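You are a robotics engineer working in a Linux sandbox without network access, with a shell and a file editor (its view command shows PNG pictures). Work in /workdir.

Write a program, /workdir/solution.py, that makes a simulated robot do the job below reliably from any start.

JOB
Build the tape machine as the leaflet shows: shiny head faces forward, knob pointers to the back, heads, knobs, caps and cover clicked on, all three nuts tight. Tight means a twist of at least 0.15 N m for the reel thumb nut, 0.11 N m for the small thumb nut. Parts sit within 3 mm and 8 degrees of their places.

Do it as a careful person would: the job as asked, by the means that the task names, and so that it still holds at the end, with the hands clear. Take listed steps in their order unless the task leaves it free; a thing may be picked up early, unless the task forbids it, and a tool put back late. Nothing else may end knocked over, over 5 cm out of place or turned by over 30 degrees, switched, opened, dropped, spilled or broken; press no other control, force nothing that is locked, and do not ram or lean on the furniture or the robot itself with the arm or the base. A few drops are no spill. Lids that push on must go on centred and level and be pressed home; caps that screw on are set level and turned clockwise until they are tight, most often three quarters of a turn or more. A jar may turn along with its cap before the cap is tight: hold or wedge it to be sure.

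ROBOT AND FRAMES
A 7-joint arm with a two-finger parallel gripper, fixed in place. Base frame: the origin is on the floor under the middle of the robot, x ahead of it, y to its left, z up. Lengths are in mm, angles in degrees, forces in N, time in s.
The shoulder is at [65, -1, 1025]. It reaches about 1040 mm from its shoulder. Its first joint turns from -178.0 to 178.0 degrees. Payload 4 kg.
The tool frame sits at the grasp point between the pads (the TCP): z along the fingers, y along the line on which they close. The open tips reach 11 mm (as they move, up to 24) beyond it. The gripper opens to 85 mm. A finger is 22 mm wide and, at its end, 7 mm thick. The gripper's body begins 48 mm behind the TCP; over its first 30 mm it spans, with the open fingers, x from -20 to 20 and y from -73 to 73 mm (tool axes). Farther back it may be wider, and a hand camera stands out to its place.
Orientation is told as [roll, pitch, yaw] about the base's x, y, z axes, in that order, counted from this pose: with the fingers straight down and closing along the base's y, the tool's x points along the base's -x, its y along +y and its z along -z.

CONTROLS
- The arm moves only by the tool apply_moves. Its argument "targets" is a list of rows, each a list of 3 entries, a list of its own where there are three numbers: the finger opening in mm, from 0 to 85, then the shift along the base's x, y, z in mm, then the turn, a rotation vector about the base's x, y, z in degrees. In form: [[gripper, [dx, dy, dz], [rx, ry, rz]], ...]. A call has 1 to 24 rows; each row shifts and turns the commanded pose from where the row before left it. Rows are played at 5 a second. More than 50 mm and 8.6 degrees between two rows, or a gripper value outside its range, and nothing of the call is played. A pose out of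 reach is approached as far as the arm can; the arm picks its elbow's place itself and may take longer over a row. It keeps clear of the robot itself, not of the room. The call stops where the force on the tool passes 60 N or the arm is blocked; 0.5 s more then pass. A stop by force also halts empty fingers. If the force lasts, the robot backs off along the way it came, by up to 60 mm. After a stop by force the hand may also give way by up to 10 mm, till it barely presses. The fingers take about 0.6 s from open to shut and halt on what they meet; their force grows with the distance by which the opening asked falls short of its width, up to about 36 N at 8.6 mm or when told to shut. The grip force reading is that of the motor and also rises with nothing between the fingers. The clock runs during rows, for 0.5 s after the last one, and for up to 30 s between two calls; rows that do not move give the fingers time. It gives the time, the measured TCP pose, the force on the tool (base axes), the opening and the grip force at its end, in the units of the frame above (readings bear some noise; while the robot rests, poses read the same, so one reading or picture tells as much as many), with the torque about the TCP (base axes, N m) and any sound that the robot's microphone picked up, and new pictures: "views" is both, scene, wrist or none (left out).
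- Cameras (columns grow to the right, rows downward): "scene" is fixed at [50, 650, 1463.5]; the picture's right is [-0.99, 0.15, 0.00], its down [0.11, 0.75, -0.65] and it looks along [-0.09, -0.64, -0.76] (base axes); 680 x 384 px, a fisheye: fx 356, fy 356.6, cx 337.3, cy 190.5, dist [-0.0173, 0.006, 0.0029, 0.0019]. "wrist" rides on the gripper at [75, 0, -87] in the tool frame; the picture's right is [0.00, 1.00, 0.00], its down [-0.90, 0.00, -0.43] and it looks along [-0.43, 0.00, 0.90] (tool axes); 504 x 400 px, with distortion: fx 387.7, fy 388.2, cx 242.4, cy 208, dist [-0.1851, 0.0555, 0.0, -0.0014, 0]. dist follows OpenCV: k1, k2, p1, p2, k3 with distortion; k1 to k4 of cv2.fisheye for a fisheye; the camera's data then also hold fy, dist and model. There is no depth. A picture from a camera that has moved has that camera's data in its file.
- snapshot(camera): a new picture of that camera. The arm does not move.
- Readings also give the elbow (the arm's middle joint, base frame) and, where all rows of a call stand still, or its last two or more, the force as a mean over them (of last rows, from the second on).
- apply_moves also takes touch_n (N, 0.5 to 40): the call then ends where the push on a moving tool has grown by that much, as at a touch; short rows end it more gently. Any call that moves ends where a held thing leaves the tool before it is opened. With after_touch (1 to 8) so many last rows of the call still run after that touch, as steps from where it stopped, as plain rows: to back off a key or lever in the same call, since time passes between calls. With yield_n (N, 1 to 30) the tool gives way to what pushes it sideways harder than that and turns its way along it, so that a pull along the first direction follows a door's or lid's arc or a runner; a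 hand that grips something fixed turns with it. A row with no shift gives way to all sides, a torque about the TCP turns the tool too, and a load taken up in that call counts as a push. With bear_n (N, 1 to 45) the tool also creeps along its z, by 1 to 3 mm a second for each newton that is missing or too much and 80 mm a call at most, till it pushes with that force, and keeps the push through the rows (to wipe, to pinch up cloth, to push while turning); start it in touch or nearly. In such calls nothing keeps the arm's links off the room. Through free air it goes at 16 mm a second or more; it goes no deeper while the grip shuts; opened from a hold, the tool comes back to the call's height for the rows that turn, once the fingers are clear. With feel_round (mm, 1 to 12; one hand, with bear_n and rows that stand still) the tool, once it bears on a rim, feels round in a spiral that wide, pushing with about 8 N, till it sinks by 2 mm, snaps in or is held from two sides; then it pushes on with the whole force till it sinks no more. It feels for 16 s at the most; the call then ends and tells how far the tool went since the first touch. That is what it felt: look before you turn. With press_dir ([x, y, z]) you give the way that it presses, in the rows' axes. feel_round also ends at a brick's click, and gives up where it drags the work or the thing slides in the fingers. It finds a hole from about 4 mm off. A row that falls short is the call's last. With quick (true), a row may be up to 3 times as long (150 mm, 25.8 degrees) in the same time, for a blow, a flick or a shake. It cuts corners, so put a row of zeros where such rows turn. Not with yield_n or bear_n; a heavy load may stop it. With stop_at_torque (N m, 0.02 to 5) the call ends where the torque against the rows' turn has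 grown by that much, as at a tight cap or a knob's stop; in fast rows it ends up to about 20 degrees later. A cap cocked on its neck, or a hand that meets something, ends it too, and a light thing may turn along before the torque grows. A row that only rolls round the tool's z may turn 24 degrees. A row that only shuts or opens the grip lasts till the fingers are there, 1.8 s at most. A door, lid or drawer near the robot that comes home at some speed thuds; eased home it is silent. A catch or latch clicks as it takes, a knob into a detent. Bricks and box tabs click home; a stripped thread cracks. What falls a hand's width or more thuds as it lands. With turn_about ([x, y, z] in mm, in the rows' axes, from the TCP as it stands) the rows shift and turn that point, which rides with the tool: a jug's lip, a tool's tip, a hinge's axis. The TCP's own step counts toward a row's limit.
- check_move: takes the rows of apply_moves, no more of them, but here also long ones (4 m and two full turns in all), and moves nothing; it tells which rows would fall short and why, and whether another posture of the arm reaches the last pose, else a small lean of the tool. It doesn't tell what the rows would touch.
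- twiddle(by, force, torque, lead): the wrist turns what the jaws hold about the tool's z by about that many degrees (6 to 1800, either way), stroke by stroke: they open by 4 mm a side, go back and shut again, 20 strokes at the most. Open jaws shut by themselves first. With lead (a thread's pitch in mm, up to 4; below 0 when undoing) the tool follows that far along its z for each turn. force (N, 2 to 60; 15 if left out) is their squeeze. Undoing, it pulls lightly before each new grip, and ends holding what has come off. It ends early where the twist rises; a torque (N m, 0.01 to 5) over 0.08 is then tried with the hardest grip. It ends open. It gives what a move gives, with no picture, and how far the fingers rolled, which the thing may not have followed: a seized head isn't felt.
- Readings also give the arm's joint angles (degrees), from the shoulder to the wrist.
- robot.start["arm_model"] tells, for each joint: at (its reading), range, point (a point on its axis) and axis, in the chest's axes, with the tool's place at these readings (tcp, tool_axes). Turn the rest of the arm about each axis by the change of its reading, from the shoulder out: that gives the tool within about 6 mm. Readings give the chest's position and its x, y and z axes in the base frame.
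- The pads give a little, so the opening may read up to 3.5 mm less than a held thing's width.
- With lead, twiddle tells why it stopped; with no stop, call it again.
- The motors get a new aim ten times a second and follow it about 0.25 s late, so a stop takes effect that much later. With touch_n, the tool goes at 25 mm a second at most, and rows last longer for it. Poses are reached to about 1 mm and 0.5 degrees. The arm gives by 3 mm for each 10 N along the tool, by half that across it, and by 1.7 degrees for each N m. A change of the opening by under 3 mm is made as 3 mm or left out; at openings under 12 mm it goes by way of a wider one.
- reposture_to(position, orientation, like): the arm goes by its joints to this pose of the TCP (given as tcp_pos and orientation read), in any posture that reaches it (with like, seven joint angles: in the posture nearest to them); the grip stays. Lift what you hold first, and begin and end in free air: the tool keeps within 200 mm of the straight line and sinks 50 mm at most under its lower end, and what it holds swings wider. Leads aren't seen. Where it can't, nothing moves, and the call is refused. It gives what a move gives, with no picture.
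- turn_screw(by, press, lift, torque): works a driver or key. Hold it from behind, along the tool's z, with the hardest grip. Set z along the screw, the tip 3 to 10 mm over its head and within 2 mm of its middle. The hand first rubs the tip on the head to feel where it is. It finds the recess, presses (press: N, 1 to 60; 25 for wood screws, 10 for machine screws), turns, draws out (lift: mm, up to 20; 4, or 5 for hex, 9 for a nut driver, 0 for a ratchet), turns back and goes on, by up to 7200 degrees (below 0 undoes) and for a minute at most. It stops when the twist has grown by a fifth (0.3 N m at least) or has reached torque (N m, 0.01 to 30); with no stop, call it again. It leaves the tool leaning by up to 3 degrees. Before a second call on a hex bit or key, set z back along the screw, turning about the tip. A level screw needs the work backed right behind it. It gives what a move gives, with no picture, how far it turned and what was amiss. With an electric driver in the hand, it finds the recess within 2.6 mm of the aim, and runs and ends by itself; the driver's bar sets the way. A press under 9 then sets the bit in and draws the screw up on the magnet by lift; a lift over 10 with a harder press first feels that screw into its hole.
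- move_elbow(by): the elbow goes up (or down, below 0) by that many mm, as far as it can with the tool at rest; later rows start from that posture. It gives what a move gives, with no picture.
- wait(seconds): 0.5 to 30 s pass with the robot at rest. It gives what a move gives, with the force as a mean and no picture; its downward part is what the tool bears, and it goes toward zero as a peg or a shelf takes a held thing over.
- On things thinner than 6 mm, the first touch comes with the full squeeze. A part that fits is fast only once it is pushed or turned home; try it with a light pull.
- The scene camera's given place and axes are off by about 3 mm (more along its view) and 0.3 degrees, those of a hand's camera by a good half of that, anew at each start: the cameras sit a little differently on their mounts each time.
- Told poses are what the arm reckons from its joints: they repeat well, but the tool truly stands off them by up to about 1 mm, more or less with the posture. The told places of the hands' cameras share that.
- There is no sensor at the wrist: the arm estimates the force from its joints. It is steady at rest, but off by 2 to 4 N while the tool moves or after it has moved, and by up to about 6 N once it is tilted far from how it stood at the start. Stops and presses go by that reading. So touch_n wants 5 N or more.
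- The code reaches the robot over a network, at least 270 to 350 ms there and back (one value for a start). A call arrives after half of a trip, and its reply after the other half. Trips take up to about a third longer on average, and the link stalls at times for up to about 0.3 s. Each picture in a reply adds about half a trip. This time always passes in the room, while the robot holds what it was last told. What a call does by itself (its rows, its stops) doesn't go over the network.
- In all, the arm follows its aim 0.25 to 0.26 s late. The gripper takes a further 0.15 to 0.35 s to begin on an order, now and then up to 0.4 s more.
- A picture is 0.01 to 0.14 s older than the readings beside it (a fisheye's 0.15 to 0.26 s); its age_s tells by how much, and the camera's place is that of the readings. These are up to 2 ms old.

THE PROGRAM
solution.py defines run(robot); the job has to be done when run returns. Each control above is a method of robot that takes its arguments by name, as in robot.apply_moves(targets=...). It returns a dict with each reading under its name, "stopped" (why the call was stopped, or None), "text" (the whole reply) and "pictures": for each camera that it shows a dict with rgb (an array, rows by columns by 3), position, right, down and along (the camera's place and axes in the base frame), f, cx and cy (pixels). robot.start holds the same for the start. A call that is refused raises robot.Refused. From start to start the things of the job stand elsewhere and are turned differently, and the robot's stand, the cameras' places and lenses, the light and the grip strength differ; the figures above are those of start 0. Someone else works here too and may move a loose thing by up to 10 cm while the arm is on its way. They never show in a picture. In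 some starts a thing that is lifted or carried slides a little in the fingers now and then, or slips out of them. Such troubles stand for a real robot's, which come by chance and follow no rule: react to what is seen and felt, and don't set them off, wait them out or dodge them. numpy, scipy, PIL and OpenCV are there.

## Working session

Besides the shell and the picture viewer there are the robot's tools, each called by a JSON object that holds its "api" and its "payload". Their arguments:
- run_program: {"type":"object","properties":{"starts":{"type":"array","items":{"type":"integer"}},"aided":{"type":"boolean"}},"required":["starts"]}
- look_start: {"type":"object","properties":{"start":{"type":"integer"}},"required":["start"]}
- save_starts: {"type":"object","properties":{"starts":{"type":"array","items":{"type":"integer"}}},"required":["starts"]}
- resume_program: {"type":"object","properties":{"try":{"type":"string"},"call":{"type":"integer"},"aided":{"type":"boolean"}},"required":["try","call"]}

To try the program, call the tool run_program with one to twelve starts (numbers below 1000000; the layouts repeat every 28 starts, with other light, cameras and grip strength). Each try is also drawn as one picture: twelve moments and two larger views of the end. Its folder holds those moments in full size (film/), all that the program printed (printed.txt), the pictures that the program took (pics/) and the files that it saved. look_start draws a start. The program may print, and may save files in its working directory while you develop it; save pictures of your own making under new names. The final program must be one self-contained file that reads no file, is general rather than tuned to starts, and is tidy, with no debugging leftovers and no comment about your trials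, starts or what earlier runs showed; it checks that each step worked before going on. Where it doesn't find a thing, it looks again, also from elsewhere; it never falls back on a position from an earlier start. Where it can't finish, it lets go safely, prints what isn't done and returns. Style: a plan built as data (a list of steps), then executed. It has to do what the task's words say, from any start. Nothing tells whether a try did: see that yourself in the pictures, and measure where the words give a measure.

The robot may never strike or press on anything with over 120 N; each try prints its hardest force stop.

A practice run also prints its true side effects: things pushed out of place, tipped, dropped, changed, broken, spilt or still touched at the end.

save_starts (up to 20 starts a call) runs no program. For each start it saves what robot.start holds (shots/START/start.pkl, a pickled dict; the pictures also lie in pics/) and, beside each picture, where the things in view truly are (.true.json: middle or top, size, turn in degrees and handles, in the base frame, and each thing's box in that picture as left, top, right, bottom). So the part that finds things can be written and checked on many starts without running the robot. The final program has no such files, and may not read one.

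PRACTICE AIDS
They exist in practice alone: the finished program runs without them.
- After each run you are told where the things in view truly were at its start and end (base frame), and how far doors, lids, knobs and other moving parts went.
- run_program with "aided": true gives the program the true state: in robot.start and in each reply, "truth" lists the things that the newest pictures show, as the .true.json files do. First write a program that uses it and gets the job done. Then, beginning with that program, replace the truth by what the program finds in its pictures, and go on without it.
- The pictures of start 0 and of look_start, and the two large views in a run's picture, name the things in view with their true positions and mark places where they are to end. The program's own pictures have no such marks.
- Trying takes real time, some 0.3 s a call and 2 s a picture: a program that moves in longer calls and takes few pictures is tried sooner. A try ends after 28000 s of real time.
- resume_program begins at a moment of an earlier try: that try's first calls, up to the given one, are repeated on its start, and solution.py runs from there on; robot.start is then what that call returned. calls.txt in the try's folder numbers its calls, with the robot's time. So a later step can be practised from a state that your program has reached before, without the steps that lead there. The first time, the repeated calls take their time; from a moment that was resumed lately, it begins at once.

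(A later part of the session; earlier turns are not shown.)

```bash
cd /workdir; cat src/10_head.py src/20_kit.py
```

```text
"""Builds the tape machine from its kit, in the order of the leaflet.

Lengths are in mm, angles in degrees, forces in N. A pose is a 4 x 4 matrix.
The hand's frame sits at the TCP: z points back along the fingers, y along the
line on which they close, and the hand camera stands on its -x side.
The deck's frame sits in the middle of the chassis' top: x right, y to the back.
A part's frame sits in the middle of its foot.
"""
from contextlib import suppress
from copy import copy
from dataclasses import dataclass, field, replace
from functools import cache, cached_property
from itertools import takewhile

import cv2
import numpy as np
from scipy.ndimage import gaussian_filter1d
from scipy.optimize import least_squares
from scipy.spatial import KDTree
from scipy.spatial.transform import Rotation


# ---------------------------------------------------------------- geometry

def pose(x=0.0, y=0.0, z=0.0, yaw=0.0, pitch=0.0, roll=0.0):
    matrix = np.eye(4)
    matrix[:3, :3] = Rotation.from_euler("xyz", [roll, pitch, yaw], degrees=True).as_matrix()
    matrix[:3, 3] = x, y, z
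    return matrix


def place_of(frame):
    return frame[:3, 3]


def yaw_of(frame):
    return np.degrees(np.arctan2(-frame[0, 1], frame[1, 1]))


def tilt_of(frame):
    return np.degrees(np.arccos(np.clip(frame[2, 2], -1, 1)))


def inverse(frame):
    return np.linalg.inv(frame)


def carry(frame, points):
    """Takes points given in a frame into that frame's parent."""
    return np.asarray(points, float) @ frame[:3, :3].T + frame[:3, 3]


def raised(frame, height):
    return pose(z=height) @ frame


def wrap(angle):
    return (angle + 180.0) % 360.0 - 180.0


def length(vectors):
    return np.linalg.norm(vectors, axis=-1)


def gap(a, b):
    """The level distance between two poses."""
    return length(a[:2, 3] - b[:2, 3])


def turn_between(a, b):
    return Rotation.from_matrix(b[:3, :3] @ a[:3, :3].T).as_rotvec(degrees=True)


def grid(*axes):
    return np.stack(np.meshgrid(*axes, indexing="ij"), -1).reshape(-1, len(axes)).astype(float)


def span(half, step):
    count = int(round(half / step))
    return np.arange(-count, count + 1) * step


# An outline has a row for each of its points: the place, the outward normal,
# and how the colour inside differs from that outside.
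ANY = (0.0, 0.0, 0.0)
LIGHTER = (0.58, 0.58, 0.58)
DARKER = (-0.58, -0.58, -0.58)
YELLOWER = (0.56, 0.24, -0.8)


def circle(radius, z, tint=ANY, x=0.0, y=0.0, count=36):
    angle = np.arange(count) * 2 * np.pi / count
    normal = np.c_[np.cos(angle), np.sin(angle), np.zeros(count)]
    return np.c_[normal * radius + (x, y, z), normal, np.tile(tint, (count, 1))]


def rectangle(left, right, front, back, z, tint=ANY, step=1.5):
    corners = np.array([(left, front, z), (right, front, z), (right, back, z), (left, back, z)], float)
    sides = []
    for a, b in zip(corners, np.roll(corners, -1, 0)):
        count = max(1, int(length(b - a) / step) - 1)
        points = np.linspace(a, b, count + 2)[1:-1]
        normal = np.cross(b - a, (0, 0, 1)) / length(b - a)
        sides.append(np.c_[points, np.tile([*normal, *tint], (count, 1))])
    return np.vstack(sides)


# A tone is the logarithm of red over green, of blue over green and of the brightness, each less that
# of the bench's top close by. A paint is its tone, its tone with a sheen on it, and how far they may be off.
BARE = ((0, 0, -0.6), (0, 0, 0.1), (0.07, 0.08, 0.4))
BLACK = ((0.22, 0.1, -0.8), (0.19, 0.15, -0.25), (0.11, 0.14, 0.35))
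HOLE = ((0.3, -0.5, -1.8), (0.25, 0, -0.4), (0.4, 0.7, 0.5))
STEEL = ((0.23, 0.07, 0.2), (0.17, 0.14, 0.85), (0.1, 0.12, 0.35))
WHITE = ((0.23, 0.09, 0.75), (0.14, 0.17, 1.0), (0.13, 0.12, 0.35))
CREAM = ((0.24, 0.03, 0.55), (0.2, 0.09, 0.9), (0.09, 0.12, 0.35))
BRASS = ((0.44, -0.62, -0.15), (0.38, -0.5, 0.55), (0.1, 0.2, 0.4))
DULL_BRASS = ((0.34, -0.3, -0.3), (0.42, -0.55, 0.3), (0.13, 0.25, 0.45))
YELLOW = ((0.4, -1.1, 0.2), (0.35, -0.55, 0.5), (0.1, 0.22, 0.45))
ORANGE = ((0.73, -0.6, 0.1), (0.6, -0.25, 0.42), (0.12, 0.18, 0.45))
RED = ((1.2, 0.0, -0.15), (0.8, 0.07, 0.25), (0.22, 0.2, 0.45))
DEEP_RED = ((1.5, -0.27, -0.6), (0.8, 0.05, 0.1), (0.3, 0.25, 0.45))
GREEN = ((-0.15, -0.18, -0.05), (-0.11, -0.13, 0.15), (0.07, 0.08, 0.4))
BLUE = ((-0.3, 0.74, -0.05), (-0.07, 0.52, 0.35), (0.16, 0.18, 0.5))
SLATE = ((0.05, 0.23, 0.1), (0.05, 0.22, 0.7), (0.08, 0.08, 0.4))
WOOD = ((0.56, -0.23, -0.1), (0.45, -0.1, 0.3), (0.15, 0.15, 0.5))
DIAL = ((0.25, -0.12, 0.55), (0.24, -0.08, 0.95), (0.12, 0.15, 0.4))


@dataclass
class Look:
    """How a thing looks from above, at a height over its foot."""
    height: float
    step: float     # the grain at which it is sought
    face: tuple     # a paint and the points that show it
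    rim: np.ndarray    # points just beyond it, where the bench shows if it stands apart
    marks: tuple = ()  # more paints with their points

    def patches(self, apart=True):
        """Each paint with its points, and the share of the score that is left if it is not there."""
        return [(*self.face, 0.0)] + [(BARE, self.rim, 0.05)] * apart + [(*mark, 0.3) for mark in self.marks]


def rings(*radii):
    return np.vstack([circle(radius, 0, count=24)[:, :2] for radius in radii])


def border(x, y):
    return rectangle(-x, x, -y, y, 0, step=4.0)[:, :2]


def patch(half_x, half_y, step, x=0.0, y=0.0):
    return grid(span(half_x, step), span(half_y, step)) + (x, y)


def spaced(start, end, step):
    count = max(1, round(length(np.atleast_1d(end - start)) / step))
    return np.linspace(start, end, 2 * count + 1)[1::2]


def prism(corners, low, high, step):
    """A prism's ridges. Each row has a place, a tangent, the normals of the faces that meet there, and a tint."""
    ends = np.roll(corners, -1, 0)
    tangents = np.c_[(ends - corners) / length(ends - corners)[:, None], np.zeros(len(ends))]
    normals = np.cross(tangents, (0, 0, 1))
    rows = []
    for start, end, tangent, normal, before in zip(corners, ends, tangents, normals, np.roll(normals, 1, 0)):
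        rows += [(*point, z, *tangent, *normal, 0, 0, up, *ANY)
                 for point in spaced(start, end, step) for z, up in ((low, -1), (high, 1))]
        rows += [(*start, z, 0, 0, 1, *normal, *before, *ANY) for z in spaced(low, high, step)]
    return np.array(rows)


def drawn(outline, normal):
    """An outline on a flat face, as ridges that have only the one normal."""
    return np.c_[outline[:, :3], np.cross(normal, outline[:, 3:6]),
                 np.tile((*normal, 0, 0, 0), (len(outline), 1)), outline[:, 6:]]


def spots(points, z, up):
    """Points on a level face, each with that face's normal."""
    return np.c_[points, np.tile((z, 0, 0, up), (len(points), 1))]


@dataclass
class Solid:
    """How a thing looks from any side."""
    ridges: np.ndarray
    skin: list       # paints with the spots that show them
    details: list    # the same for what tells its sides apart, each with a weight; below 0 for a paint that is absent


def solid(corners, heights, paints, inside, top=(), bottom=(), details=()):
    """A prism with paints on its top, wall and bottom, seen at the points inside, and with outlines on its ends."""
    low, high = heights
    ridges = prism(corners, low, high, 3.0 if np.abs(corners).max() < 20 else 6.0)
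    wall = ridges[ridges[:, 11] == -1]
    wall = np.c_[wall[:, :2], low + (high - low) * np.resize((0.3, 0.7, 0.5), len(wall)), wall[:, 6:9]]
    marks = [drawn(outline, (0, 0, up)) for outlines, up in ((top, 1), (bottom, -1)) for outline in outlines]
    return Solid(np.vstack([ridges] + marks), list(zip(paints, (spots(inside, high, 1), wall, spots(inside, low, -1)))),
                 list(details))


def disc(radius, count=20):
    return circle(radius, 0, count=count)[:, :2]


def bore(radius, z, x=0.0):
    return circle(radius, z, DARKER, x, count=12)


def hole(z, up):
    return HOLE, spots(disc(1, 4), z, up), 1


# ---------------------------------------------------------------- the kit

BENCH_Z = 740.0
DECK_Z = BENCH_Z + 58.0


@dataclass(eq=False)
class Kind:
    name: str
    count: int
    size: tuple            # along its x, y and z
    look: Look
    outline: np.ndarray    # the edges that show from above
    skirt: np.ndarray      # its lower edges, which show from their own side
    solid: Solid
    fit: str               # "loose", "click" or "screw"
    catch: float = 2.5     # no higher than this over its seat, it has found its post
    symmetry: int = 0      # the turn after which it is the same again; 0 if round
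    flats: tuple = ()      # the turns of the hand that grip it; any if empty
    hub: tuple = ()        # width and foot height of what is gripped, if not the whole part
    torque: float = 0.0
    middle: float = 0.0    # how far along y its middle lies from its bore
    either_way: bool = False    # whether it is the same upside down

    @property
    def height(self):
        return self.size[2]

    @property
    def radius(self):
        return max(self.size[:2]) / 2

    @property
    def centre(self):
        return np.array([0, self.middle, self.height / 2])

    @property
    def has_pointer(self):
        """Whether it has to face one way although it is round."""
        return bool(self.symmetry) and not self.flats

    @property
    def is_long(self):
        return self.size[0] > 2 * self.size[1]

    @property
    def wall(self):
        """The height of what the fingers can grip."""
        return self.height - (self.hub[1] if self.hub else 0.0)

    @cached_property
    def body(self):
        """Points all over the part."""
        return np.vstack([self.solid.ridges[:, :3], self.solid.skin[0][1][:, :3]])

    def width(self, turn=0.0):
        """What the fingers span when the hand is turned so against the part."""
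        if self.hub:
            return self.hub[0]
        return self.size[1] if abs(np.cos(np.radians(turn))) > 0.7 else self.size[0]

    def misturn(self, frame, seat):
        """By how much the part, in a pose, is turned wrongly for a seat."""
        if not self.symmetry:
            return 0.0
        return abs(wrap((yaw_of(frame) - yaw_of(seat)) * 360 / self.symmetry)) * self.symmetry / 360

    def hold(self, turn, lean=0.0, roll=0.0):
        """The hand's pose in the part's frame when it grips it, turned, leaned and rolled so."""
        foot, wall, width = self.height - self.wall, self.wall, self.width(turn)
        sine, cosine = np.sin(np.radians(lean)), np.cos(np.radians(lean))
        corner = 11 * cosine - min(11 * cosine, 0.25 * wall * cosine / max(abs(sine), 1e-6))
        tips = max(4.0 if self.fit == "screw" else 2.0, 1 + (width / 2 + 11) * abs(np.sin(np.radians(roll))))
        return (pose(0, self.middle, foot + tips + 11 * abs(sine), turn)
                @ pose(x=-np.sign(lean) * corner, pitch=lean, roll=roll) @ pose(z=tip_depth(width)))

    def edges(self, frame, eye):
        """The edges that show from a place when the part has a pose."""
        sight = carry(inverse(frame), eye) - self.skirt[:, :3]
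        return np.vstack([self.outline, self.skirt[(sight * self.skirt[:, 3:6]).sum(1) > 0.2 * length(sight)]])


def head(name, paint):
    arc = circle(1, 0, count=24)[15:22]
    arc[:, :3], arc[:, 3:5] = arc[:, :3] * (8.9, 5.1, 0) + (0, -6.9, 19.5), arc[:, 3:5] * (0.7, 1)
    look = Look(20, 1.5, (paint, patch(6, 4, 2)), rings(16), [(STEEL, patch(4, 0, 2, y=-9.3))])
    outline = np.vstack([rectangle(-8.8, 8.8, -6.8, 6.8, 20.0), arc])
    skirt = rectangle(-8.8, 8.8, -6.8, 6.8, 0, step=1.0)
    corners = np.array([(9, -7), (9, 7), (-9, 7), (-9, -7), (-6.5, -10.4), (-2.4, -11.8), (2.4, -11.8), (6.5, -10.4)])
    front = np.array([(x, x * x / 24 - 12, z, x / 10, -0.85, 0) for x, z in grid((-6, 0, 6), (8, 12, 16))])
    shape = solid(corners, (0, 20), [paint] * 3, patch(6, 4, 4)[[0, 2, 5, 9, 12, 14]],
                  [rectangle(-9, 9, -7, 7, 20, step=2.5)[:6]], [rectangle(-4.2, 4.2, -1.6, 1.6, 0, DARKER, 1.2)],
                  [(STEEL, spots(look.marks[0][1], 20, 1), 1), hole(0, -1), (paint, front, -1)])
    shape.skin[1] = paint, shape.skin[1][1][shape.skin[1][1][:, 1] > -7]
    seams = [(9 * side, -7, z, 0, 0, 1, side, 0, 0, 0, 0, 0, *ANY) for side, z in grid((-1, 1), (6, 9, 12, 15, 18))]
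    seams += [(x, x * x / 24 - 12, 4, 1, 0, 0, 0, -1, 0, 0, 0, 0, *ANY) for x in (-5, -2, 2, 5)]
    shape.ridges = np.vstack([shape.ridges, seams])
    return Kind(name, 1, (18, 19, 20), look, outline, skirt[skirt[:, 4] >= 0], shape, "click", 7.1, 360,
                (0, 90, 180, 270), middle=-2.5)


def knob(name, paint):
    look = Look(18, 1.5, (paint, rings(5, 7.5)), rings(15), [(WHITE, patch(0, 3, 1.5, y=5.5))])
    pointer = rectangle(-1.3, 1.3, 0, 10.6, 18.4, LIGHTER, 1.0)
    shape = solid(disc(10.8), (0, 18), [paint] * 3, disc(7, 10), [pointer[::2]], [bore(3, 0)],
                  [(WHITE, spots(look.marks[0][1], 18, 1), 1), hole(0, -1)])
    return Kind(name, 1, (22, 22, 18), look, np.vstack([circle(10.0, 18.0), pointer]), circle(11, 0), shape,
                "click", 6.0, 360)


def reel(name, paint):
    look = Look(12.4, 3.0, (paint, rings(42, 46)), rings(57), [(BLACK, rings(8))])
    outline = np.vstack([circle(50.2, 12.4, count=60), circle(14.6, 24.0, count=24)])
    shape = solid(disc(50, 36), (0, 12.4), [paint] * 3, np.vstack([disc(22, 12), disc(33, 16), disc(44, 20)]),
                  [circle(14.8, 24, count=16)], [bore(4.2, 0)], [(BLACK, spots(disc(9, 8), 24, 1), 1)])
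    return Kind(name, 1, (100, 100, 24), look, outline, circle(50, 0), shape, "loose", hub=(30, 14))


def ring(name, count, width, height, paint, torque=0.0):
    """A roller or, with a torque, a nut; a nut has a collar under it."""
    radius = width / 2
    look = Look(height, 1.5, (paint, rings(6, radius - 2.5)), rings(radius + 4), [(HOLE, rings(1))])
    outline = np.vstack([circle(radius, height), circle(3.25, height, DARKER, count=20)])
    collar = [circle(0.66 * radius, 0, count=16)] if torque else []
    shape = solid(disc(radius), (3 if torque else 0, height), [paint] * 3, disc(radius - 3, 10),
                  [bore(3.2, height)], [bore(3.2, 0)] + collar, [hole(height, 1), hole(0, -1)])
    kind = Kind(name, count, (width, width, height), look, outline, circle(radius, 3 if torque else 2), shape, "loose")
    return replace(kind, fit="screw", catch=8.4, torque=torque) if torque else replace(kind, either_way=True)


ERASE_HEAD = head("erase head", BLACK)
RECORD_HEAD = head("record head", RED)
PLAY_HEAD = head("playback head", YELLOW)
SPEED_KNOB = knob("speed knob", ORANGE)
LEVEL_KNOB = knob("level knob", GREEN)
GUIDE_ROLLER = ring("guide roller", 2, 23.0, 18, WHITE)
PINCH_ROLLER = Kind(
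    "rubber pinch roller", 1, (28, 28, 18),
    Look(18, 1.5, (BLACK, rings(9.5, 12)), rings(18), [(DULL_BRASS, rings(5.5))]),
    np.vstack([circle(13.8, 17.7), circle(6.5, 18.3, LIGHTER, count=24), circle(4.3, 18.3, DARKER, count=20)]),
    circle(13.8, 0),
    solid(disc(14), (0, 18), [BLACK] * 3, disc(10.5, 10), *([circle(6.5, z, LIGHTER, count=12)] for z in (18, 0)),
          [(DULL_BRASS, spots(disc(5.5, 8), z, up), 1) for z, up in ((18, 1), (0, -1))]),
    "loose", either_way=True)
SMALL_NUT = ring("small thumb nut", 1, 22.2, 13, STEEL, torque=0.11)
CAP = Kind(
    "roller cap", 2, (18, 18, 12), Look(12, 1.5, (BLUE, rings(3, 6)), rings(13)), circle(7.9, 12), circle(9, 0),
    solid(disc(9), (0, 12), [BLUE] * 3, disc(6, 10), [], [bore(3, 0)],
          [(BLUE, spots(disc(1, 4), 12, 1), 1), hole(0, -1)]),
    "click", 4.5)
COVER = Kind(
    "head cover", 1, (142, 28, 10), Look(10, 3.0, (CREAM, border(68, 10)), border(78, 21)),
    np.vstack([rectangle(-71, 71, -14, 14, 10, LIGHTER, 4.0)]
              + [circle(3.3, 10, DARKER, x, count=16) for x in (-62, 62)]),
    rectangle(-71, 71, -14, 14, 0, step=4.0),
    solid(np.array([(71.0, -14), (71, 14), (-71, 14), (-71, -14)]), (0, 10), [CREAM] * 3, grid(span(63, 14), (-9, 9)),
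          [bore(3.3, 10, -62), bore(3.3, 10, 62), rectangle(-53, 53, -3.4, 3.4, 10, step=6.0)],
          [bore(3.3, 0, -62), bore(3.3, 0, 62)]),
    "click", 4.5, 180, (0, 180))
PLATTER = Kind(
    "reel platter", 2, (56, 56, 10), Look(10, 2.0, (BLACK, rings(10, 17, 23)), rings(33)),
    np.vstack([circle(26.3, 9.6, DARKER, count=48), circle(4.2, 9.6, count=16)]), circle(27.6, 0),
    solid(disc(28, 28), (0, 9), [BLACK, STEEL, STEEL], np.vstack([disc(12, 6), disc(22, 12)]),
          [circle(4.2, 10, count=12), circle(26.2, 10, DARKER, count=28)], [bore(4.2, 0)]),
    "loose")
FULL_REEL = reel("full reel", DEEP_RED)
EMPTY_REEL = reel("empty reel", STEEL)
REEL_NUT = ring("reel thumb nut", 2, 26.4, 15, BRASS, torque=0.15)
TWINS = {GUIDE_ROLLER: SMALL_NUT, SMALL_NUT: GUIDE_ROLLER}     # these differ in little but their height


@dataclass(eq=False)
class Step:
    panel: int       # the number of its picture in the leaflet
    kind: Kind
    seat: tuple      # where the part's foot ends, in the deck's frame
    entry: float     # the height of the tip of the post that it goes on

    @property
    def rise(self):
        return self.entry - self.seat[2]

    def __str__(self):
        side = "" if self.kind.count == 1 else "left " if self.seat[0] < 0 else "right "
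        return f"step {self.panel}, {side}{self.kind.name}"


PLAN = [
    Step(2, ERASE_HEAD, (-34, -51, 0), 8.5),
    Step(2, RECORD_HEAD, (0, -51, 0), 8.5),
    Step(2, PLAY_HEAD, (34, -51, 0), 8.5),
    Step(3, SPEED_KNOB, (-118, -88, 1.5), 12.5),
    Step(3, LEVEL_KNOB, (-70, -88, 1.5), 12.5),
    Step(4, GUIDE_ROLLER, (-118, -35, 2), 29),
    Step(4, GUIDE_ROLLER, (118, -35, 2), 29),
    Step(4, PINCH_ROLLER, (94, -81, 2), 30),
    Step(5, SMALL_NUT, (94, -81, 20), 30),
    Step(5, CAP, (-118, -35, 21), 29),
    Step(5, CAP, (118, -35, 21), 29),
    Step(6, COVER, (0, -52, 24), 32),
    Step(7, PLATTER, (-75, 45, 2), 46),
    Step(7, PLATTER, (75, 45, 2), 46),
    Step(8, FULL_REEL, (-75, 45, 12), 46),
    Step(8, EMPTY_REEL, (75, 45, 12), 46),
    Step(9, REEL_NUT, (-75, 45, 36), 46),
    Step(9, REEL_NUT, (75, 45, 36), 46),
]

# What stands on the bare deck: x, y, radius and height.
POSTS = [(-75, 45, 4, 46), (75, 45, 4, 46), (-118, -35, 3, 29), (118, -35, 3, 29), (94, -81, 4, 30),
         (94, -61, 3, 22), (-62, -52, 5, 32), (62, -52, 5, 32), (-118, -88, 3, 12.5), (-70, -88, 3, 12.5),
         (-34, -52, 4, 8.5), (0, -52, 4, 8.5), (34, -52, 4, 8.5)]
WASHERS = [(-75, 45, 7.9), (75, 45, 7.9), (-118, -35, 6.9), (118, -35, 6.9), (94, -81, 6.9)]
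DECK_OUTLINE = np.vstack(
    [rectangle(-149.2, 149.2, -109.6, 109.6, 0, LIGHTER, 10.0),
     rectangle(-72.1, 72.1, -68.1, -35.9, 0, DARKER, 5.0),
     rectangle(-21.1, 37.1, -101.1, -78.9, 0, LIGHTER, 3.0)]
    + [circle(radius, 1.7, YELLOWER, x, y, 16) for x, y, radius in WASHERS])
DECK_LOOK = Look(0, 5.0, (SLATE, np.vstack([border(140, 100), border(100, 60)])), border(178, 128),
                 [(WOOD, grid([-156, 156], span(100, 10))), (DIAL, patch(24, 6, 6, 8, -90))])
```

```bash
cd /workdir; cat src/30_view.py src/40_fallen.py
```

```text
# ---------------------------------------------------------------- pictures

def tip_depth(opening):
    """How far the finger tips reach beyond the TCP; they swing on links."""
    return 24.0 - 0.92 * (57.15 - np.sqrt(57.15 ** 2 - (opening / 2 - 4.9) ** 2))


def finger_boxes(opening):
    """Both fingers as boxes in the hand's frame, each a pair of opposite corners."""
    y, z = opening / 2, -tip_depth(opening)
    left = np.array([[(-11, y, z), (11, y + 7.5, z + 14)],
                     [(-11, y, z + 14), (11, y + 15, z + 38)],
                     [(-19, y, z + 38), (19, y + 34, z + 56)],
                     [(-20, y, z + 56), (20, min(y + 50, 73), z + 80)]])
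    return np.sort(np.vstack([left, left * (1, -1, 1)]), axis=1)


def sample(image, pixels):
    """The image's values at any array of pixel places; zero outside of it."""
    flat = pixels.reshape(-1, 2).astype(np.float32)
    rows = np.resize(flat, (-(-len(flat) // 1024), 1024, 2))
    values = cv2.remap(image, rows, None, cv2.INTER_LINEAR)
    return values.reshape(rows.size // 2, -1)[:len(flat)].reshape(pixels.shape[:-1] + image.shape[2:])


def tones(rgb):
    logs = np.log(rgb + 4)
    return np.stack([logs[..., 0] - logs[..., 1], logs[..., 2] - logs[..., 1], logs.mean(-1)], -1)


def likeness(tone, paint):
    plain, sheen, spread = np.float32(paint)
    offset, way = (tone - plain) / spread, (sheen - plain) / spread
    offset -= np.clip(offset @ way / (way @ way), 0, 1)[..., None] * way
    return 1 / (1 + 0.25 * (offset * offset).sum(-1) ** 2)


def bench_tone(views):
    """The tone of the bench's top in today's light: the greenest of the common tones."""
    seen = np.vstack([tones(view.rgb)[view.clear > 0] for view in views])[::53]
    tried = seen[::len(seen) // 400]
    counts = KDTree(seen[:, :2]).query_ball_point(tried[:, :2], 0.04, return_length=True)
    tone = min(tried[counts > 0.25 * counts.max()], key=lambda each: 2 * each[0] + each[1])
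    for reach in (0.08, 0.08, 0.06, 0.06):
        tone = np.median(seen[length(seen[:, :2] - tone[:2]) < reach], 0)
    return tone


class View:
    """A picture of the hand camera.

    `lens` is shared by all views and corrects the camera's told data: its place (3),
    its axes (3), its focal length, its centre (2) and its distortion.
    """

    def __init__(self, picture, lens, hand, opening):
        self.told, self.lens, self.hand = picture, lens, hand
        u, _, v = np.linalg.svd([self.told[axis] for axis in ("right", "down", "along")])
        self.axes = u @ v
        self.rgb = cv2.GaussianBlur(np.asarray(self.told["rgb"], np.float32), (0, 0), 0.7)
        self.tone = None
        self.clear = np.zeros(self.rgb.shape[:2], np.float32)
        self.clear[4:-4, 4:-4] = 1
        fingers = [grid(*np.linspace(low - 1, high + 1, 4).T) for low, high in finger_boxes(opening)]
        self.clear = self.without(carry(hand, points) for points in fingers).clear

    def without(self, bodies):
        """The view less what lies behind some convex bodies, each given by its points."""
        view = copy(self)
        view.clear = self.clear.copy()
        for points in bodies:
            pixels = self.project(points)
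            pixels = pixels[pixels[:, 0] > -999]
            if len(pixels) > 2:
                cv2.fillConvexPoly(view.clear, cv2.convexHull(pixels.round().astype(np.int32)), 0)
        return view

    def balance(self, bench):
        """Takes the light's colour and its shadows out of the picture's tones."""
        tone = tones(self.rgb) - np.float32(bench)
        weight = ((length(tone[..., :2]) < 0.1) * self.clear)[..., None]
        ground = np.zeros(3, np.float32)
        for blur in (61, 15):
            ground = ((cv2.blur(cv2.blur(tone * weight, (blur, blur)), (blur, blur)) + 0.02 * ground)
                      / (cv2.blur(cv2.blur(weight, (blur, blur)), (blur, blur))[..., None] + 0.02))
        self.tone = tone - ground * np.float32([0.5, 0.5, 1])
        return self

    def footprint(self, level):
        """The middle of what the picture shows at a level, and about how far that reaches."""
        distance = (self.eye[2] - level) / max(-self.axes[2, 2], 0.5)
        return (self.eye + distance * self.axes[2])[:2], 0.95 * distance

    @property
    def eye(self):
        return self.told["position"] + self.lens[:3] @ self.axes

    def project(self, points, lens=None):
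        lens, told = self.lens if lens is None else lens, self.told
        axes = cv2.Rodrigues(np.radians(lens[3:6]))[0] @ self.axes
        local = (points - (told["position"] + lens[:3] @ self.axes)) @ axes.T
        depth = np.maximum(local[..., 2], 1e-3)
        x, y = local[..., 0] / depth, local[..., 1] / depth
        r2 = x * x + y * y
        k1, k2, p1, p2, k3 = told["dist"]
        bend = 1 + r2 * (k1 + lens[9] / 100 + r2 * (k2 + r2 * k3))
        zoom = 1 + lens[6] / 100
        pixels = np.stack([
            (x * bend + 2 * p1 * x * y + p2 * (r2 + 2 * x * x)) * told["f"] * zoom + told["cx"] + lens[7],
            (y * bend + 2 * p2 * x * y + p1 * (r2 + 2 * y * y)) * told["fy"] * zoom + told["cy"] + lens[8]], -1)
        pixels[r2 > 2.5] = -1000
        return pixels

    def shows(self, points):
        return sample(self.clear, self.project(points)) > 0.99

    def trace(self, outline, frame, lens=None):
        """The outline's pixels and its outward normals in the picture."""
        pixels = self.project(carry(frame, outline[:, :3]), lens)
        along = self.project(carry(frame, outline[:, :3] + 0.1 * np.cross((0, 0, 1), outline[:, 3:6])), lens) - pixels
        normals = np.c_[-along[:, 1], along[:, 0]]
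        return pixels, normals / (length(normals)[:, None] + 1e-9)

    def edges(self, outline, frame, reach, lens=None):
        """The edges within `reach` pixels of an outline: which points have one, where, and its normal."""
        pixels, normals = self.trace(outline, frame, lens)
        offsets = span(reach + 0.5, 0.1)
        across = pixels[:, None] + offsets[:, None] * normals[:, None]
        fall = -10 * gaussian_filter1d(sample(self.rgb, across), 5, axis=1, order=1, mode="nearest")
        strength = contrast(fall, outline[:, None, 6:])
        best = strength.argmax(1)
        found = ((strength.max(1) > 4) & (np.abs(offsets[best]) < reach)
                 & (sample(self.clear, across).min(1) > 0.99))
        return found, across[np.arange(len(best)), best][found], normals[found]

    def strength(self, pixels, across, tints):
        """How clear an edge (0 to 1) runs through each of some pixels, square to a step across it."""
        along = across[:, ::-1] * (1, -1)
        inside, outside = sample(self.rgb, pixels - across), sample(self.rgb, pixels + across)
        clutter = length(sample(self.rgb, pixels - along) - sample(self.rgb, pixels + along))
        strength = np.maximum(contrast(inside - outside, tints) - clutter, 0)
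        return strength / (strength + 6 + 0.04 * length(inside + outside))

    def match(self, outline, frame, shifts, blur=1.0):
        """For each level shift of an outline, how well edges lie along it (0 to 1)."""
        _, normals = self.trace(outline, frame)
        pixels = self.project(carry(frame, outline[:, :3]) + np.c_[shifts, np.zeros(len(shifts))][:, None])
        shown = sample(self.clear, pixels) > 0.99
        strength = self.strength(pixels, normals * blur, outline[:, 6:])
        return (strength * shown).sum(1) / np.maximum(shown.sum(1), 0.6 * len(outline))

    def best_match(self, outline, frame, shifts, turns, blur=1.0):
        """The best match of an outline among some shifts and turns of a pose, and its score."""
        scores = np.array([self.match(outline, frame @ pose(yaw=turn), shifts, blur) for turn in turns])
        turn, shift = np.unravel_index(scores.argmax(), scores.shape)
        return pose(*shifts[shift]) @ frame @ pose(yaw=turns[turn]), scores.max()

    def search(self, outline, frame, reach, step, turns):
        blur = max(1.0, 0.7 * step * self.told["f"] / length(self.eye - place_of(frame)))
        return self.best_match(outline, frame, grid(span(reach, step), span(reach, step)), turns, blur)

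    def score(self, outline, frame):
        return self.match(outline, frame, np.zeros((1, 2)))[0]


def contrast(difference, tint):
    return np.where(tint.any(-1), (difference * tint).sum(-1), length(difference))


def misfit(view, points, edges, lens=None):
    """How far points lie off their edges, with stray edges counting little."""
    found, pixels, normals = edges
    error = ((view.project(points[found], lens) - pixels) * normals).sum(1) / 0.4
    return np.sign(error) * np.sqrt(np.log1p(error * error))


def refine(views, outline, frame, spread, reaches=(3.0, 2.0, 1.5)):
    """Draws an outline on to the edges in some views.

    `spread` tells how far each argument of pose() may be off; at zero it is held.
    """
    spread = np.array(spread, float)
    change = np.zeros(len(spread))
    for reach in reaches:
        edges = [view.edges(outline, frame @ pose(*change * spread), reach) for view in views]

        def errors(trial):
            points = carry(frame @ pose(*trial * spread), outline[:, :3])
            return np.concatenate([misfit(view, points, e) for view, e in zip(views, edges)] + [trial])

        change = least_squares(errors, change, max_nfev=15).x
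    return frame @ pose(*change * spread)


def calibrate(views, deck, lens):
    """Fits the lens (in place) and the deck's pose to views of the deck from all round."""
    lens_spread = np.array([2, 2, 2, 0.2, 0.2, 0.2, 1, 1.5, 1.5, 0.5])
    arm_spread = np.array([0.2, 0.2, 0.2, 0.03, 0.03, 0.03])

    def unpack(values):
        lenses = [values[4:14] + np.r_[slack * arm_spread, np.zeros(4)] for slack in values[14:].reshape(-1, 6)]
        return deck @ pose(*values[:4]), lenses

    values = np.r_[np.zeros(4), lens, np.zeros(6 * len(views))]
    for reach in (7.0, 4.0, 2.5, 1.5):
        frame, lenses = unpack(values)
        edges = [view.edges(DECK_OUTLINE, frame, reach, own) for view, own in zip(views, lenses)]

        def errors(trial):
            frame, lenses = unpack(trial)
            points = carry(frame, DECK_OUTLINE[:, :3])
            priors = [[(frame[2, 3] - DECK_Z) / 0.3], trial[4:14] / lens_spread, trial[14:]]
            return np.concatenate([misfit(view, points, e, own) for view, e, own in zip(views, edges, lenses)]
                                  + priors)

        values = least_squares(errors, values, max_nfev=10).x
    lens[:] = values[4:14]
    return unpack(values)[0]


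def paint_maps(views, paints, places):
    """For each paint, how well any of the views shows it at some places."""
    maps = np.zeros((len(paints), *places.shape[:-1]), np.float32)
    for view in views:
        pixels = view.project(places)
        tone, shown = sample(view.tone, pixels), sample(view.clear, pixels)
        maps = np.maximum(maps, [likeness(tone, paint) * shown for paint in paints])
    return maps


def scan(views, look, level, middle, reach, turns=(0.0,), least=0.2):
    """The poses within reach of a middle where the views show a look, each with its score, best first."""
    patches = look.patches()
    margin = int(max(length(points).max() for _, points, _ in patches) / look.step) + 1
    axis = span(reach + margin * look.step, look.step)
    places = grid(axis + middle[0], axis + middle[1], [level + look.height]).reshape(len(axis), len(axis), 3)
    maps = paint_maps(views, [paint for paint, _, _ in patches], places)
    scores = np.ones((len(turns), *maps.shape[1:]), np.float32)
    for score, turn in zip(scores, turns):
        for shown, (_, points, floor) in zip(maps, patches):
            kernel = np.zeros((2 * margin + 1,) * 2, np.float32)
            cells = np.round(points @ pose(yaw=turn)[:2, :2].T / look.step).astype(int) + margin
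            np.add.at(kernel, tuple(cells.T), 1 / len(points))
            score *= floor + (1 - floor) * cv2.filter2D(shown, -1, kernel, borderType=cv2.BORDER_CONSTANT)
    best = scores.max(0)
    peaks = np.argwhere((best > least) & (best == cv2.dilate(best, np.ones((margin | 1,) * 2))))
    found = [(pose(*places[i, j, :2], level, turns[scores[:, i, j].argmax()]), best[i, j]) for i, j in peaks]
    return sorted(found, key=lambda each: -each[1])


def resemblance(view, look, frame, apart=True):
    """How well a view shows a look at a pose."""
    score = 1.0
    for paint, points, floor in look.patches(apart):
        places = carry(frame, np.c_[points, np.full(len(points), look.height)])
        score *= floor + (1 - floor) * paint_maps([view], [paint], places).mean()
    return score


def sharpen(view, kind, frame):
    """A part's exact pose near a rough one, and how well its edges fit there."""
    if kind.symmetry == 360:
        frame, _ = view.search(kind.outline, frame, 6, 1.2, span(180, 8))
    turns = span(min(8, 150 / kind.radius), 40 / kind.radius) if kind.symmetry else (0.0,)
    frame, _ = view.search(kind.outline, frame, 4 if kind.symmetry else 6, 0.8, turns)
    frame = refine([view], kind.outline, frame, (2, 2, 0, 5 * bool(kind.symmetry)), (2.0, 1.5))
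    return frame, view.score(kind.outline, frame)


def refit(views, kind, frame, reaches=(5.0, 3.0, 2.0, 1.5)):
    """Draws a part's pose on to its edges in some views from close by, and tells how well they then fit."""
    frame = refine(views, kind.edges(frame, views[-1].eye), frame, (2, 2, 0, 5 * bool(kind.symmetry)), reaches)
    return frame, np.mean([view.score(kind.edges(frame, view.eye), frame) for view in views])


def gauge(view, kind, frame):
    """The pose of a part between the fingers, near a supposed one, and how well its edges fit there."""
    outline = kind.edges(frame, view.eye)
    shifts = grid(span(9, 0.4), span(1.2, 0.4)) @ view.hand[:2, :2].T
    frame, _ = view.best_match(outline, frame, shifts, span(24 * kind.has_pointer, 3))
    frame = refine([view], outline, frame, (1, 1, 0, 3 * bool(kind.symmetry)), (2.0, 1.5))
    return frame, view.score(outline, frame)


def which_twin(high, low, frame):
    """Tells a guide roller from the small nut in views from two heights; gives the kind and its pose."""
    (roller, as_roller), (nut, as_nut) = (refit([high, low], kind, sharpen(high, kind, frame)[0])
                                          for kind in (GUIDE_ROLLER, SMALL_NUT))
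    return (GUIDE_ROLLER, roller) if as_roller > as_nut + 0.04 else (SMALL_NUT, nut)


def spot(view, kind):
    """The parts of a kind that stand on the bench in a view: each one's pose and score."""
    look, oblong = kind.look, kind.symmetry == 180
    rough = scan([view], replace(look, marks=()) if kind.symmetry else look, BENCH_Z, *view.footprint(BENCH_Z),
                 np.arange(0, 180, 5.0) if oblong else (0.0,))
    for frame, _ in rough[:kind.count + 3]:
        frame, edges = sharpen(view, kind, frame)
        paint = resemblance(view, look, frame)
        if edges > 0.42 and paint > 0.15:
            yield frame, np.sqrt(paint) * edges ** 2


# ---------------------------------------------------------------- parts that lie any way up

QUARTER_TURNS = Rotation.create_group("O")


class Likeness:
    """Scores many poses of a part at once against one view, by its ridges and its paints."""

    def __init__(self, view, shape):
        def shown(paint):
            return (likeness(view.tone, (*paint[:2], np.multiply(paint[2], (1.25, 1.25, 2)))) - 0.5) * view.clear

        self.view, self.ridges = view, shape.ridges
        self.skin = [(shown(paint), points) for paint, points in shape.skin]
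        self.details = [(shown(paint) * weight, points) for paint, points, weight in shape.details]

    def facing(self, frames, places, normals):
        """For each pose and place, the cosine between its normal and the way to the camera."""
        eyes = np.einsum("hji,hj->hi", frames[:, :3, :3], self.view.eye - frames[:, :3, 3])
        return (eyes @ normals.T - (places * normals).sum(1)) / length(eyes)[:, None]

    def pixels(self, frames, places):
        return self.view.project(np.einsum("nij,nj->ni", frames[:, :3, :3], places) + frames[:, :3, 3])

    def of_ridges(self, frames, blur):
        view = self.view
        places, tangents, first, second, tints = np.split(self.ridges, 5, axis=1)
        a, b = self.facing(frames, places, first), self.facing(frames, places, second)
        inner = (a > 0) & (b > 0) & ((first * second).sum(1) < 0.5)
        which, row = np.nonzero(np.where(second.any(1), ((a > 0) != (b > 0)) | inner, a > 0.25))
        pixels = self.pixels(frames[which], places[row])
        along = self.pixels(frames[which], places[row] + 0.1 * tangents[row]) - pixels
        weight = np.minimum(10 * length(along) * length(view.eye - frames[which, :3, 3]) / view.told["f"], 1)
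        weight *= sample(view.clear, pixels)
        strength = view.strength(pixels, along[:, ::-1] * (-blur, blur) / (length(along)[:, None] + 1e-9), tints[row])
        evidence = (strength - np.where(inner[which, row], 0.15, 0.3)) * weight
        return 2.5 * np.bincount(which, evidence, len(frames)) / (second[:, 2] != 0).sum()

    def of_paints(self, frames, patches):
        """How well some paints show, and how much of them faces the camera."""
        total, weight = np.zeros((2, len(frames)))
        for shown, points in patches:
            cosines = self.facing(frames, points[:, :3], points[:, 3:])
            which, row = np.nonzero(cosines > 0.15)
            if len(which):
                share = cosines[which, row] / len(points)
                seen = sample(shown, self.pixels(frames[which], points[row, :3]))
                total += np.bincount(which, share * seen, len(frames))
                weight += np.bincount(which, share, len(frames))
        return total, weight

    def spill(self, frame):
        """How far the paints go on just beyond the outline (0 to 1), as they do on a patch of something larger."""
        view, ways = self.view, disc(1, 48)
        pixels = view.project(carry(frame, self.ridges[:, :3]))
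        ring = pixels[(ways @ pixels.T).argmax(1)] + ways * 3 * view.told["f"] / length(view.eye - place_of(frame))
        return 2 * np.max([sample(shown, ring) for shown, _ in self.skin], 0).clip(0).mean()

    def of(self, frames, blur):
        skin, weight = self.of_paints(frames, self.skin)
        return self.of_ridges(frames, blur) + skin / (weight + 0.1) + 0.3 * self.of_paints(frames, self.details)[0]


def lying(views, kind, near, floor, effort=1.0):
    """The pose of a part that lies any way up near a point, on a floor or over it, and its score."""
    chance = np.random.default_rng(0)
    judges = [Likeness(view, kind.solid) for view in views]
    scale = np.mean([view.told["f"] / length(view.eye - near) for view in views])
    spread = 4 + kind.radius / 4

    def judge(turns, centres, blur):
        """The poses, their centres and their scores; resting on the floor counts for a little."""
        frames = np.tile(np.eye(4), (len(centres), 1, 1))
        frames[:, :3, :3] = turns.as_matrix()
        lowest = floor - (frames[:, 2, :3] @ (kind.body[::3] - kind.centre).T).min(1)
        centres = np.c_[centres[:, :2], np.maximum(centres[:, 2], lowest)]
        frames[:, :3, 3] = centres - frames[:, :3, :3] @ kind.centre
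        scores = np.mean([each.of(frames, max(1.0, blur * scale)) for each in judges], 0)
        return frames, centres, scores - 0.05 * np.minimum(centres[:, 2] - lowest, 3) / 3

    def climb(turns, centres, stride):
        """Lets each guess wander uphill in ever smaller steps, and drops the worst on the way."""
        for step in np.geomspace(stride, 0.2, 13):
            brood = max(16, int(800 * effort) // len(centres))
            parent = np.repeat(np.arange(len(centres)), brood)
            size = step * chance.uniform(0.2, 1, (len(parent), 1)) * (np.arange(len(parent)) % brood > 0)[:, None]
            spin = chance.normal(0, 1.3 / kind.radius, (len(parent), 3))
            spin[chance.random(len(parent)) < 0.3, :2] = 0
            turns = Rotation.from_rotvec(size * spin) * turns[parent]
            frames, centres, scores = judge(
                turns, centres[parent] + size * chance.normal(0, 0.8, (len(parent), 3)), 1.2 * step)
            best = scores.reshape(-1, brood).argmax(1) + np.arange(0, len(parent), brood)
            best = best[np.argsort(-scores[best])][:max(3, int(0.8 * len(best)))]
            turns, centres = turns[best], centres[best]
        return scores[best[0]], frames[best[0]], turns, centres

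    count = int(3000 * effort)
    askew = chance.random(count) < 0.4
    angles = np.c_[90 * chance.integers(0, 4, (count, 2)), chance.uniform(0, 360, count)]
    angles[askew, :2] += chance.normal(0, 25, (askew.sum(), 2))
    turns = Rotation.from_euler("zyz", angles, degrees=True)
    centres = near + chance.normal(0, spread, (count, 3))
    centres[~askew, 2] = floor
    _, centres, scores = judge(turns, centres, 0.8 * spread)
    best = np.argsort(-scores)[:int(60 * effort)]
    result = climb(turns[best], centres[best], 0.6 * spread)
    for _ in range(int(2 * effort)):
        turns, centres = result[2:]
        turned = Rotation.concatenate([turns[0] * QUARTER_TURNS, turns[1] * QUARTER_TURNS])
        result = max(result, climb(turned, np.repeat(centres[:2], 24, 0), 1.5), key=lambda each: each[0])
    score, frame = result[:2]
    return frame, score - 2 * np.mean([each.spill(frame) for each in judges])


def blotches(views, kind, level, middle, reach):
    """The places at a level where the views agree on a part's colours, each with its score."""
    axis = span(reach, 3.0)
    places = grid(axis + middle[0], axis + middle[1], [level]).reshape(len(axis), len(axis), 3)
    paints = list(dict.fromkeys(paint for paint, _ in kind.solid.skin))
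    colour = sum(paint_maps([view], paints, places).max(0) for view in views)
    colour = (colour / np.maximum(sum(view.shows(places) for view in views), 1)) ** 2
    score = cv2.GaussianBlur(colour, (0, 0), kind.radius / 7) - cv2.GaussianBlur(colour, (0, 0), kind.radius / 2.5)
    peaks = (score > 0.03) & (score == cv2.dilate(score, np.ones((int(kind.radius / 1.5) | 1,) * 2)))
    return list(zip(places[peaks], score[peaks]))
```

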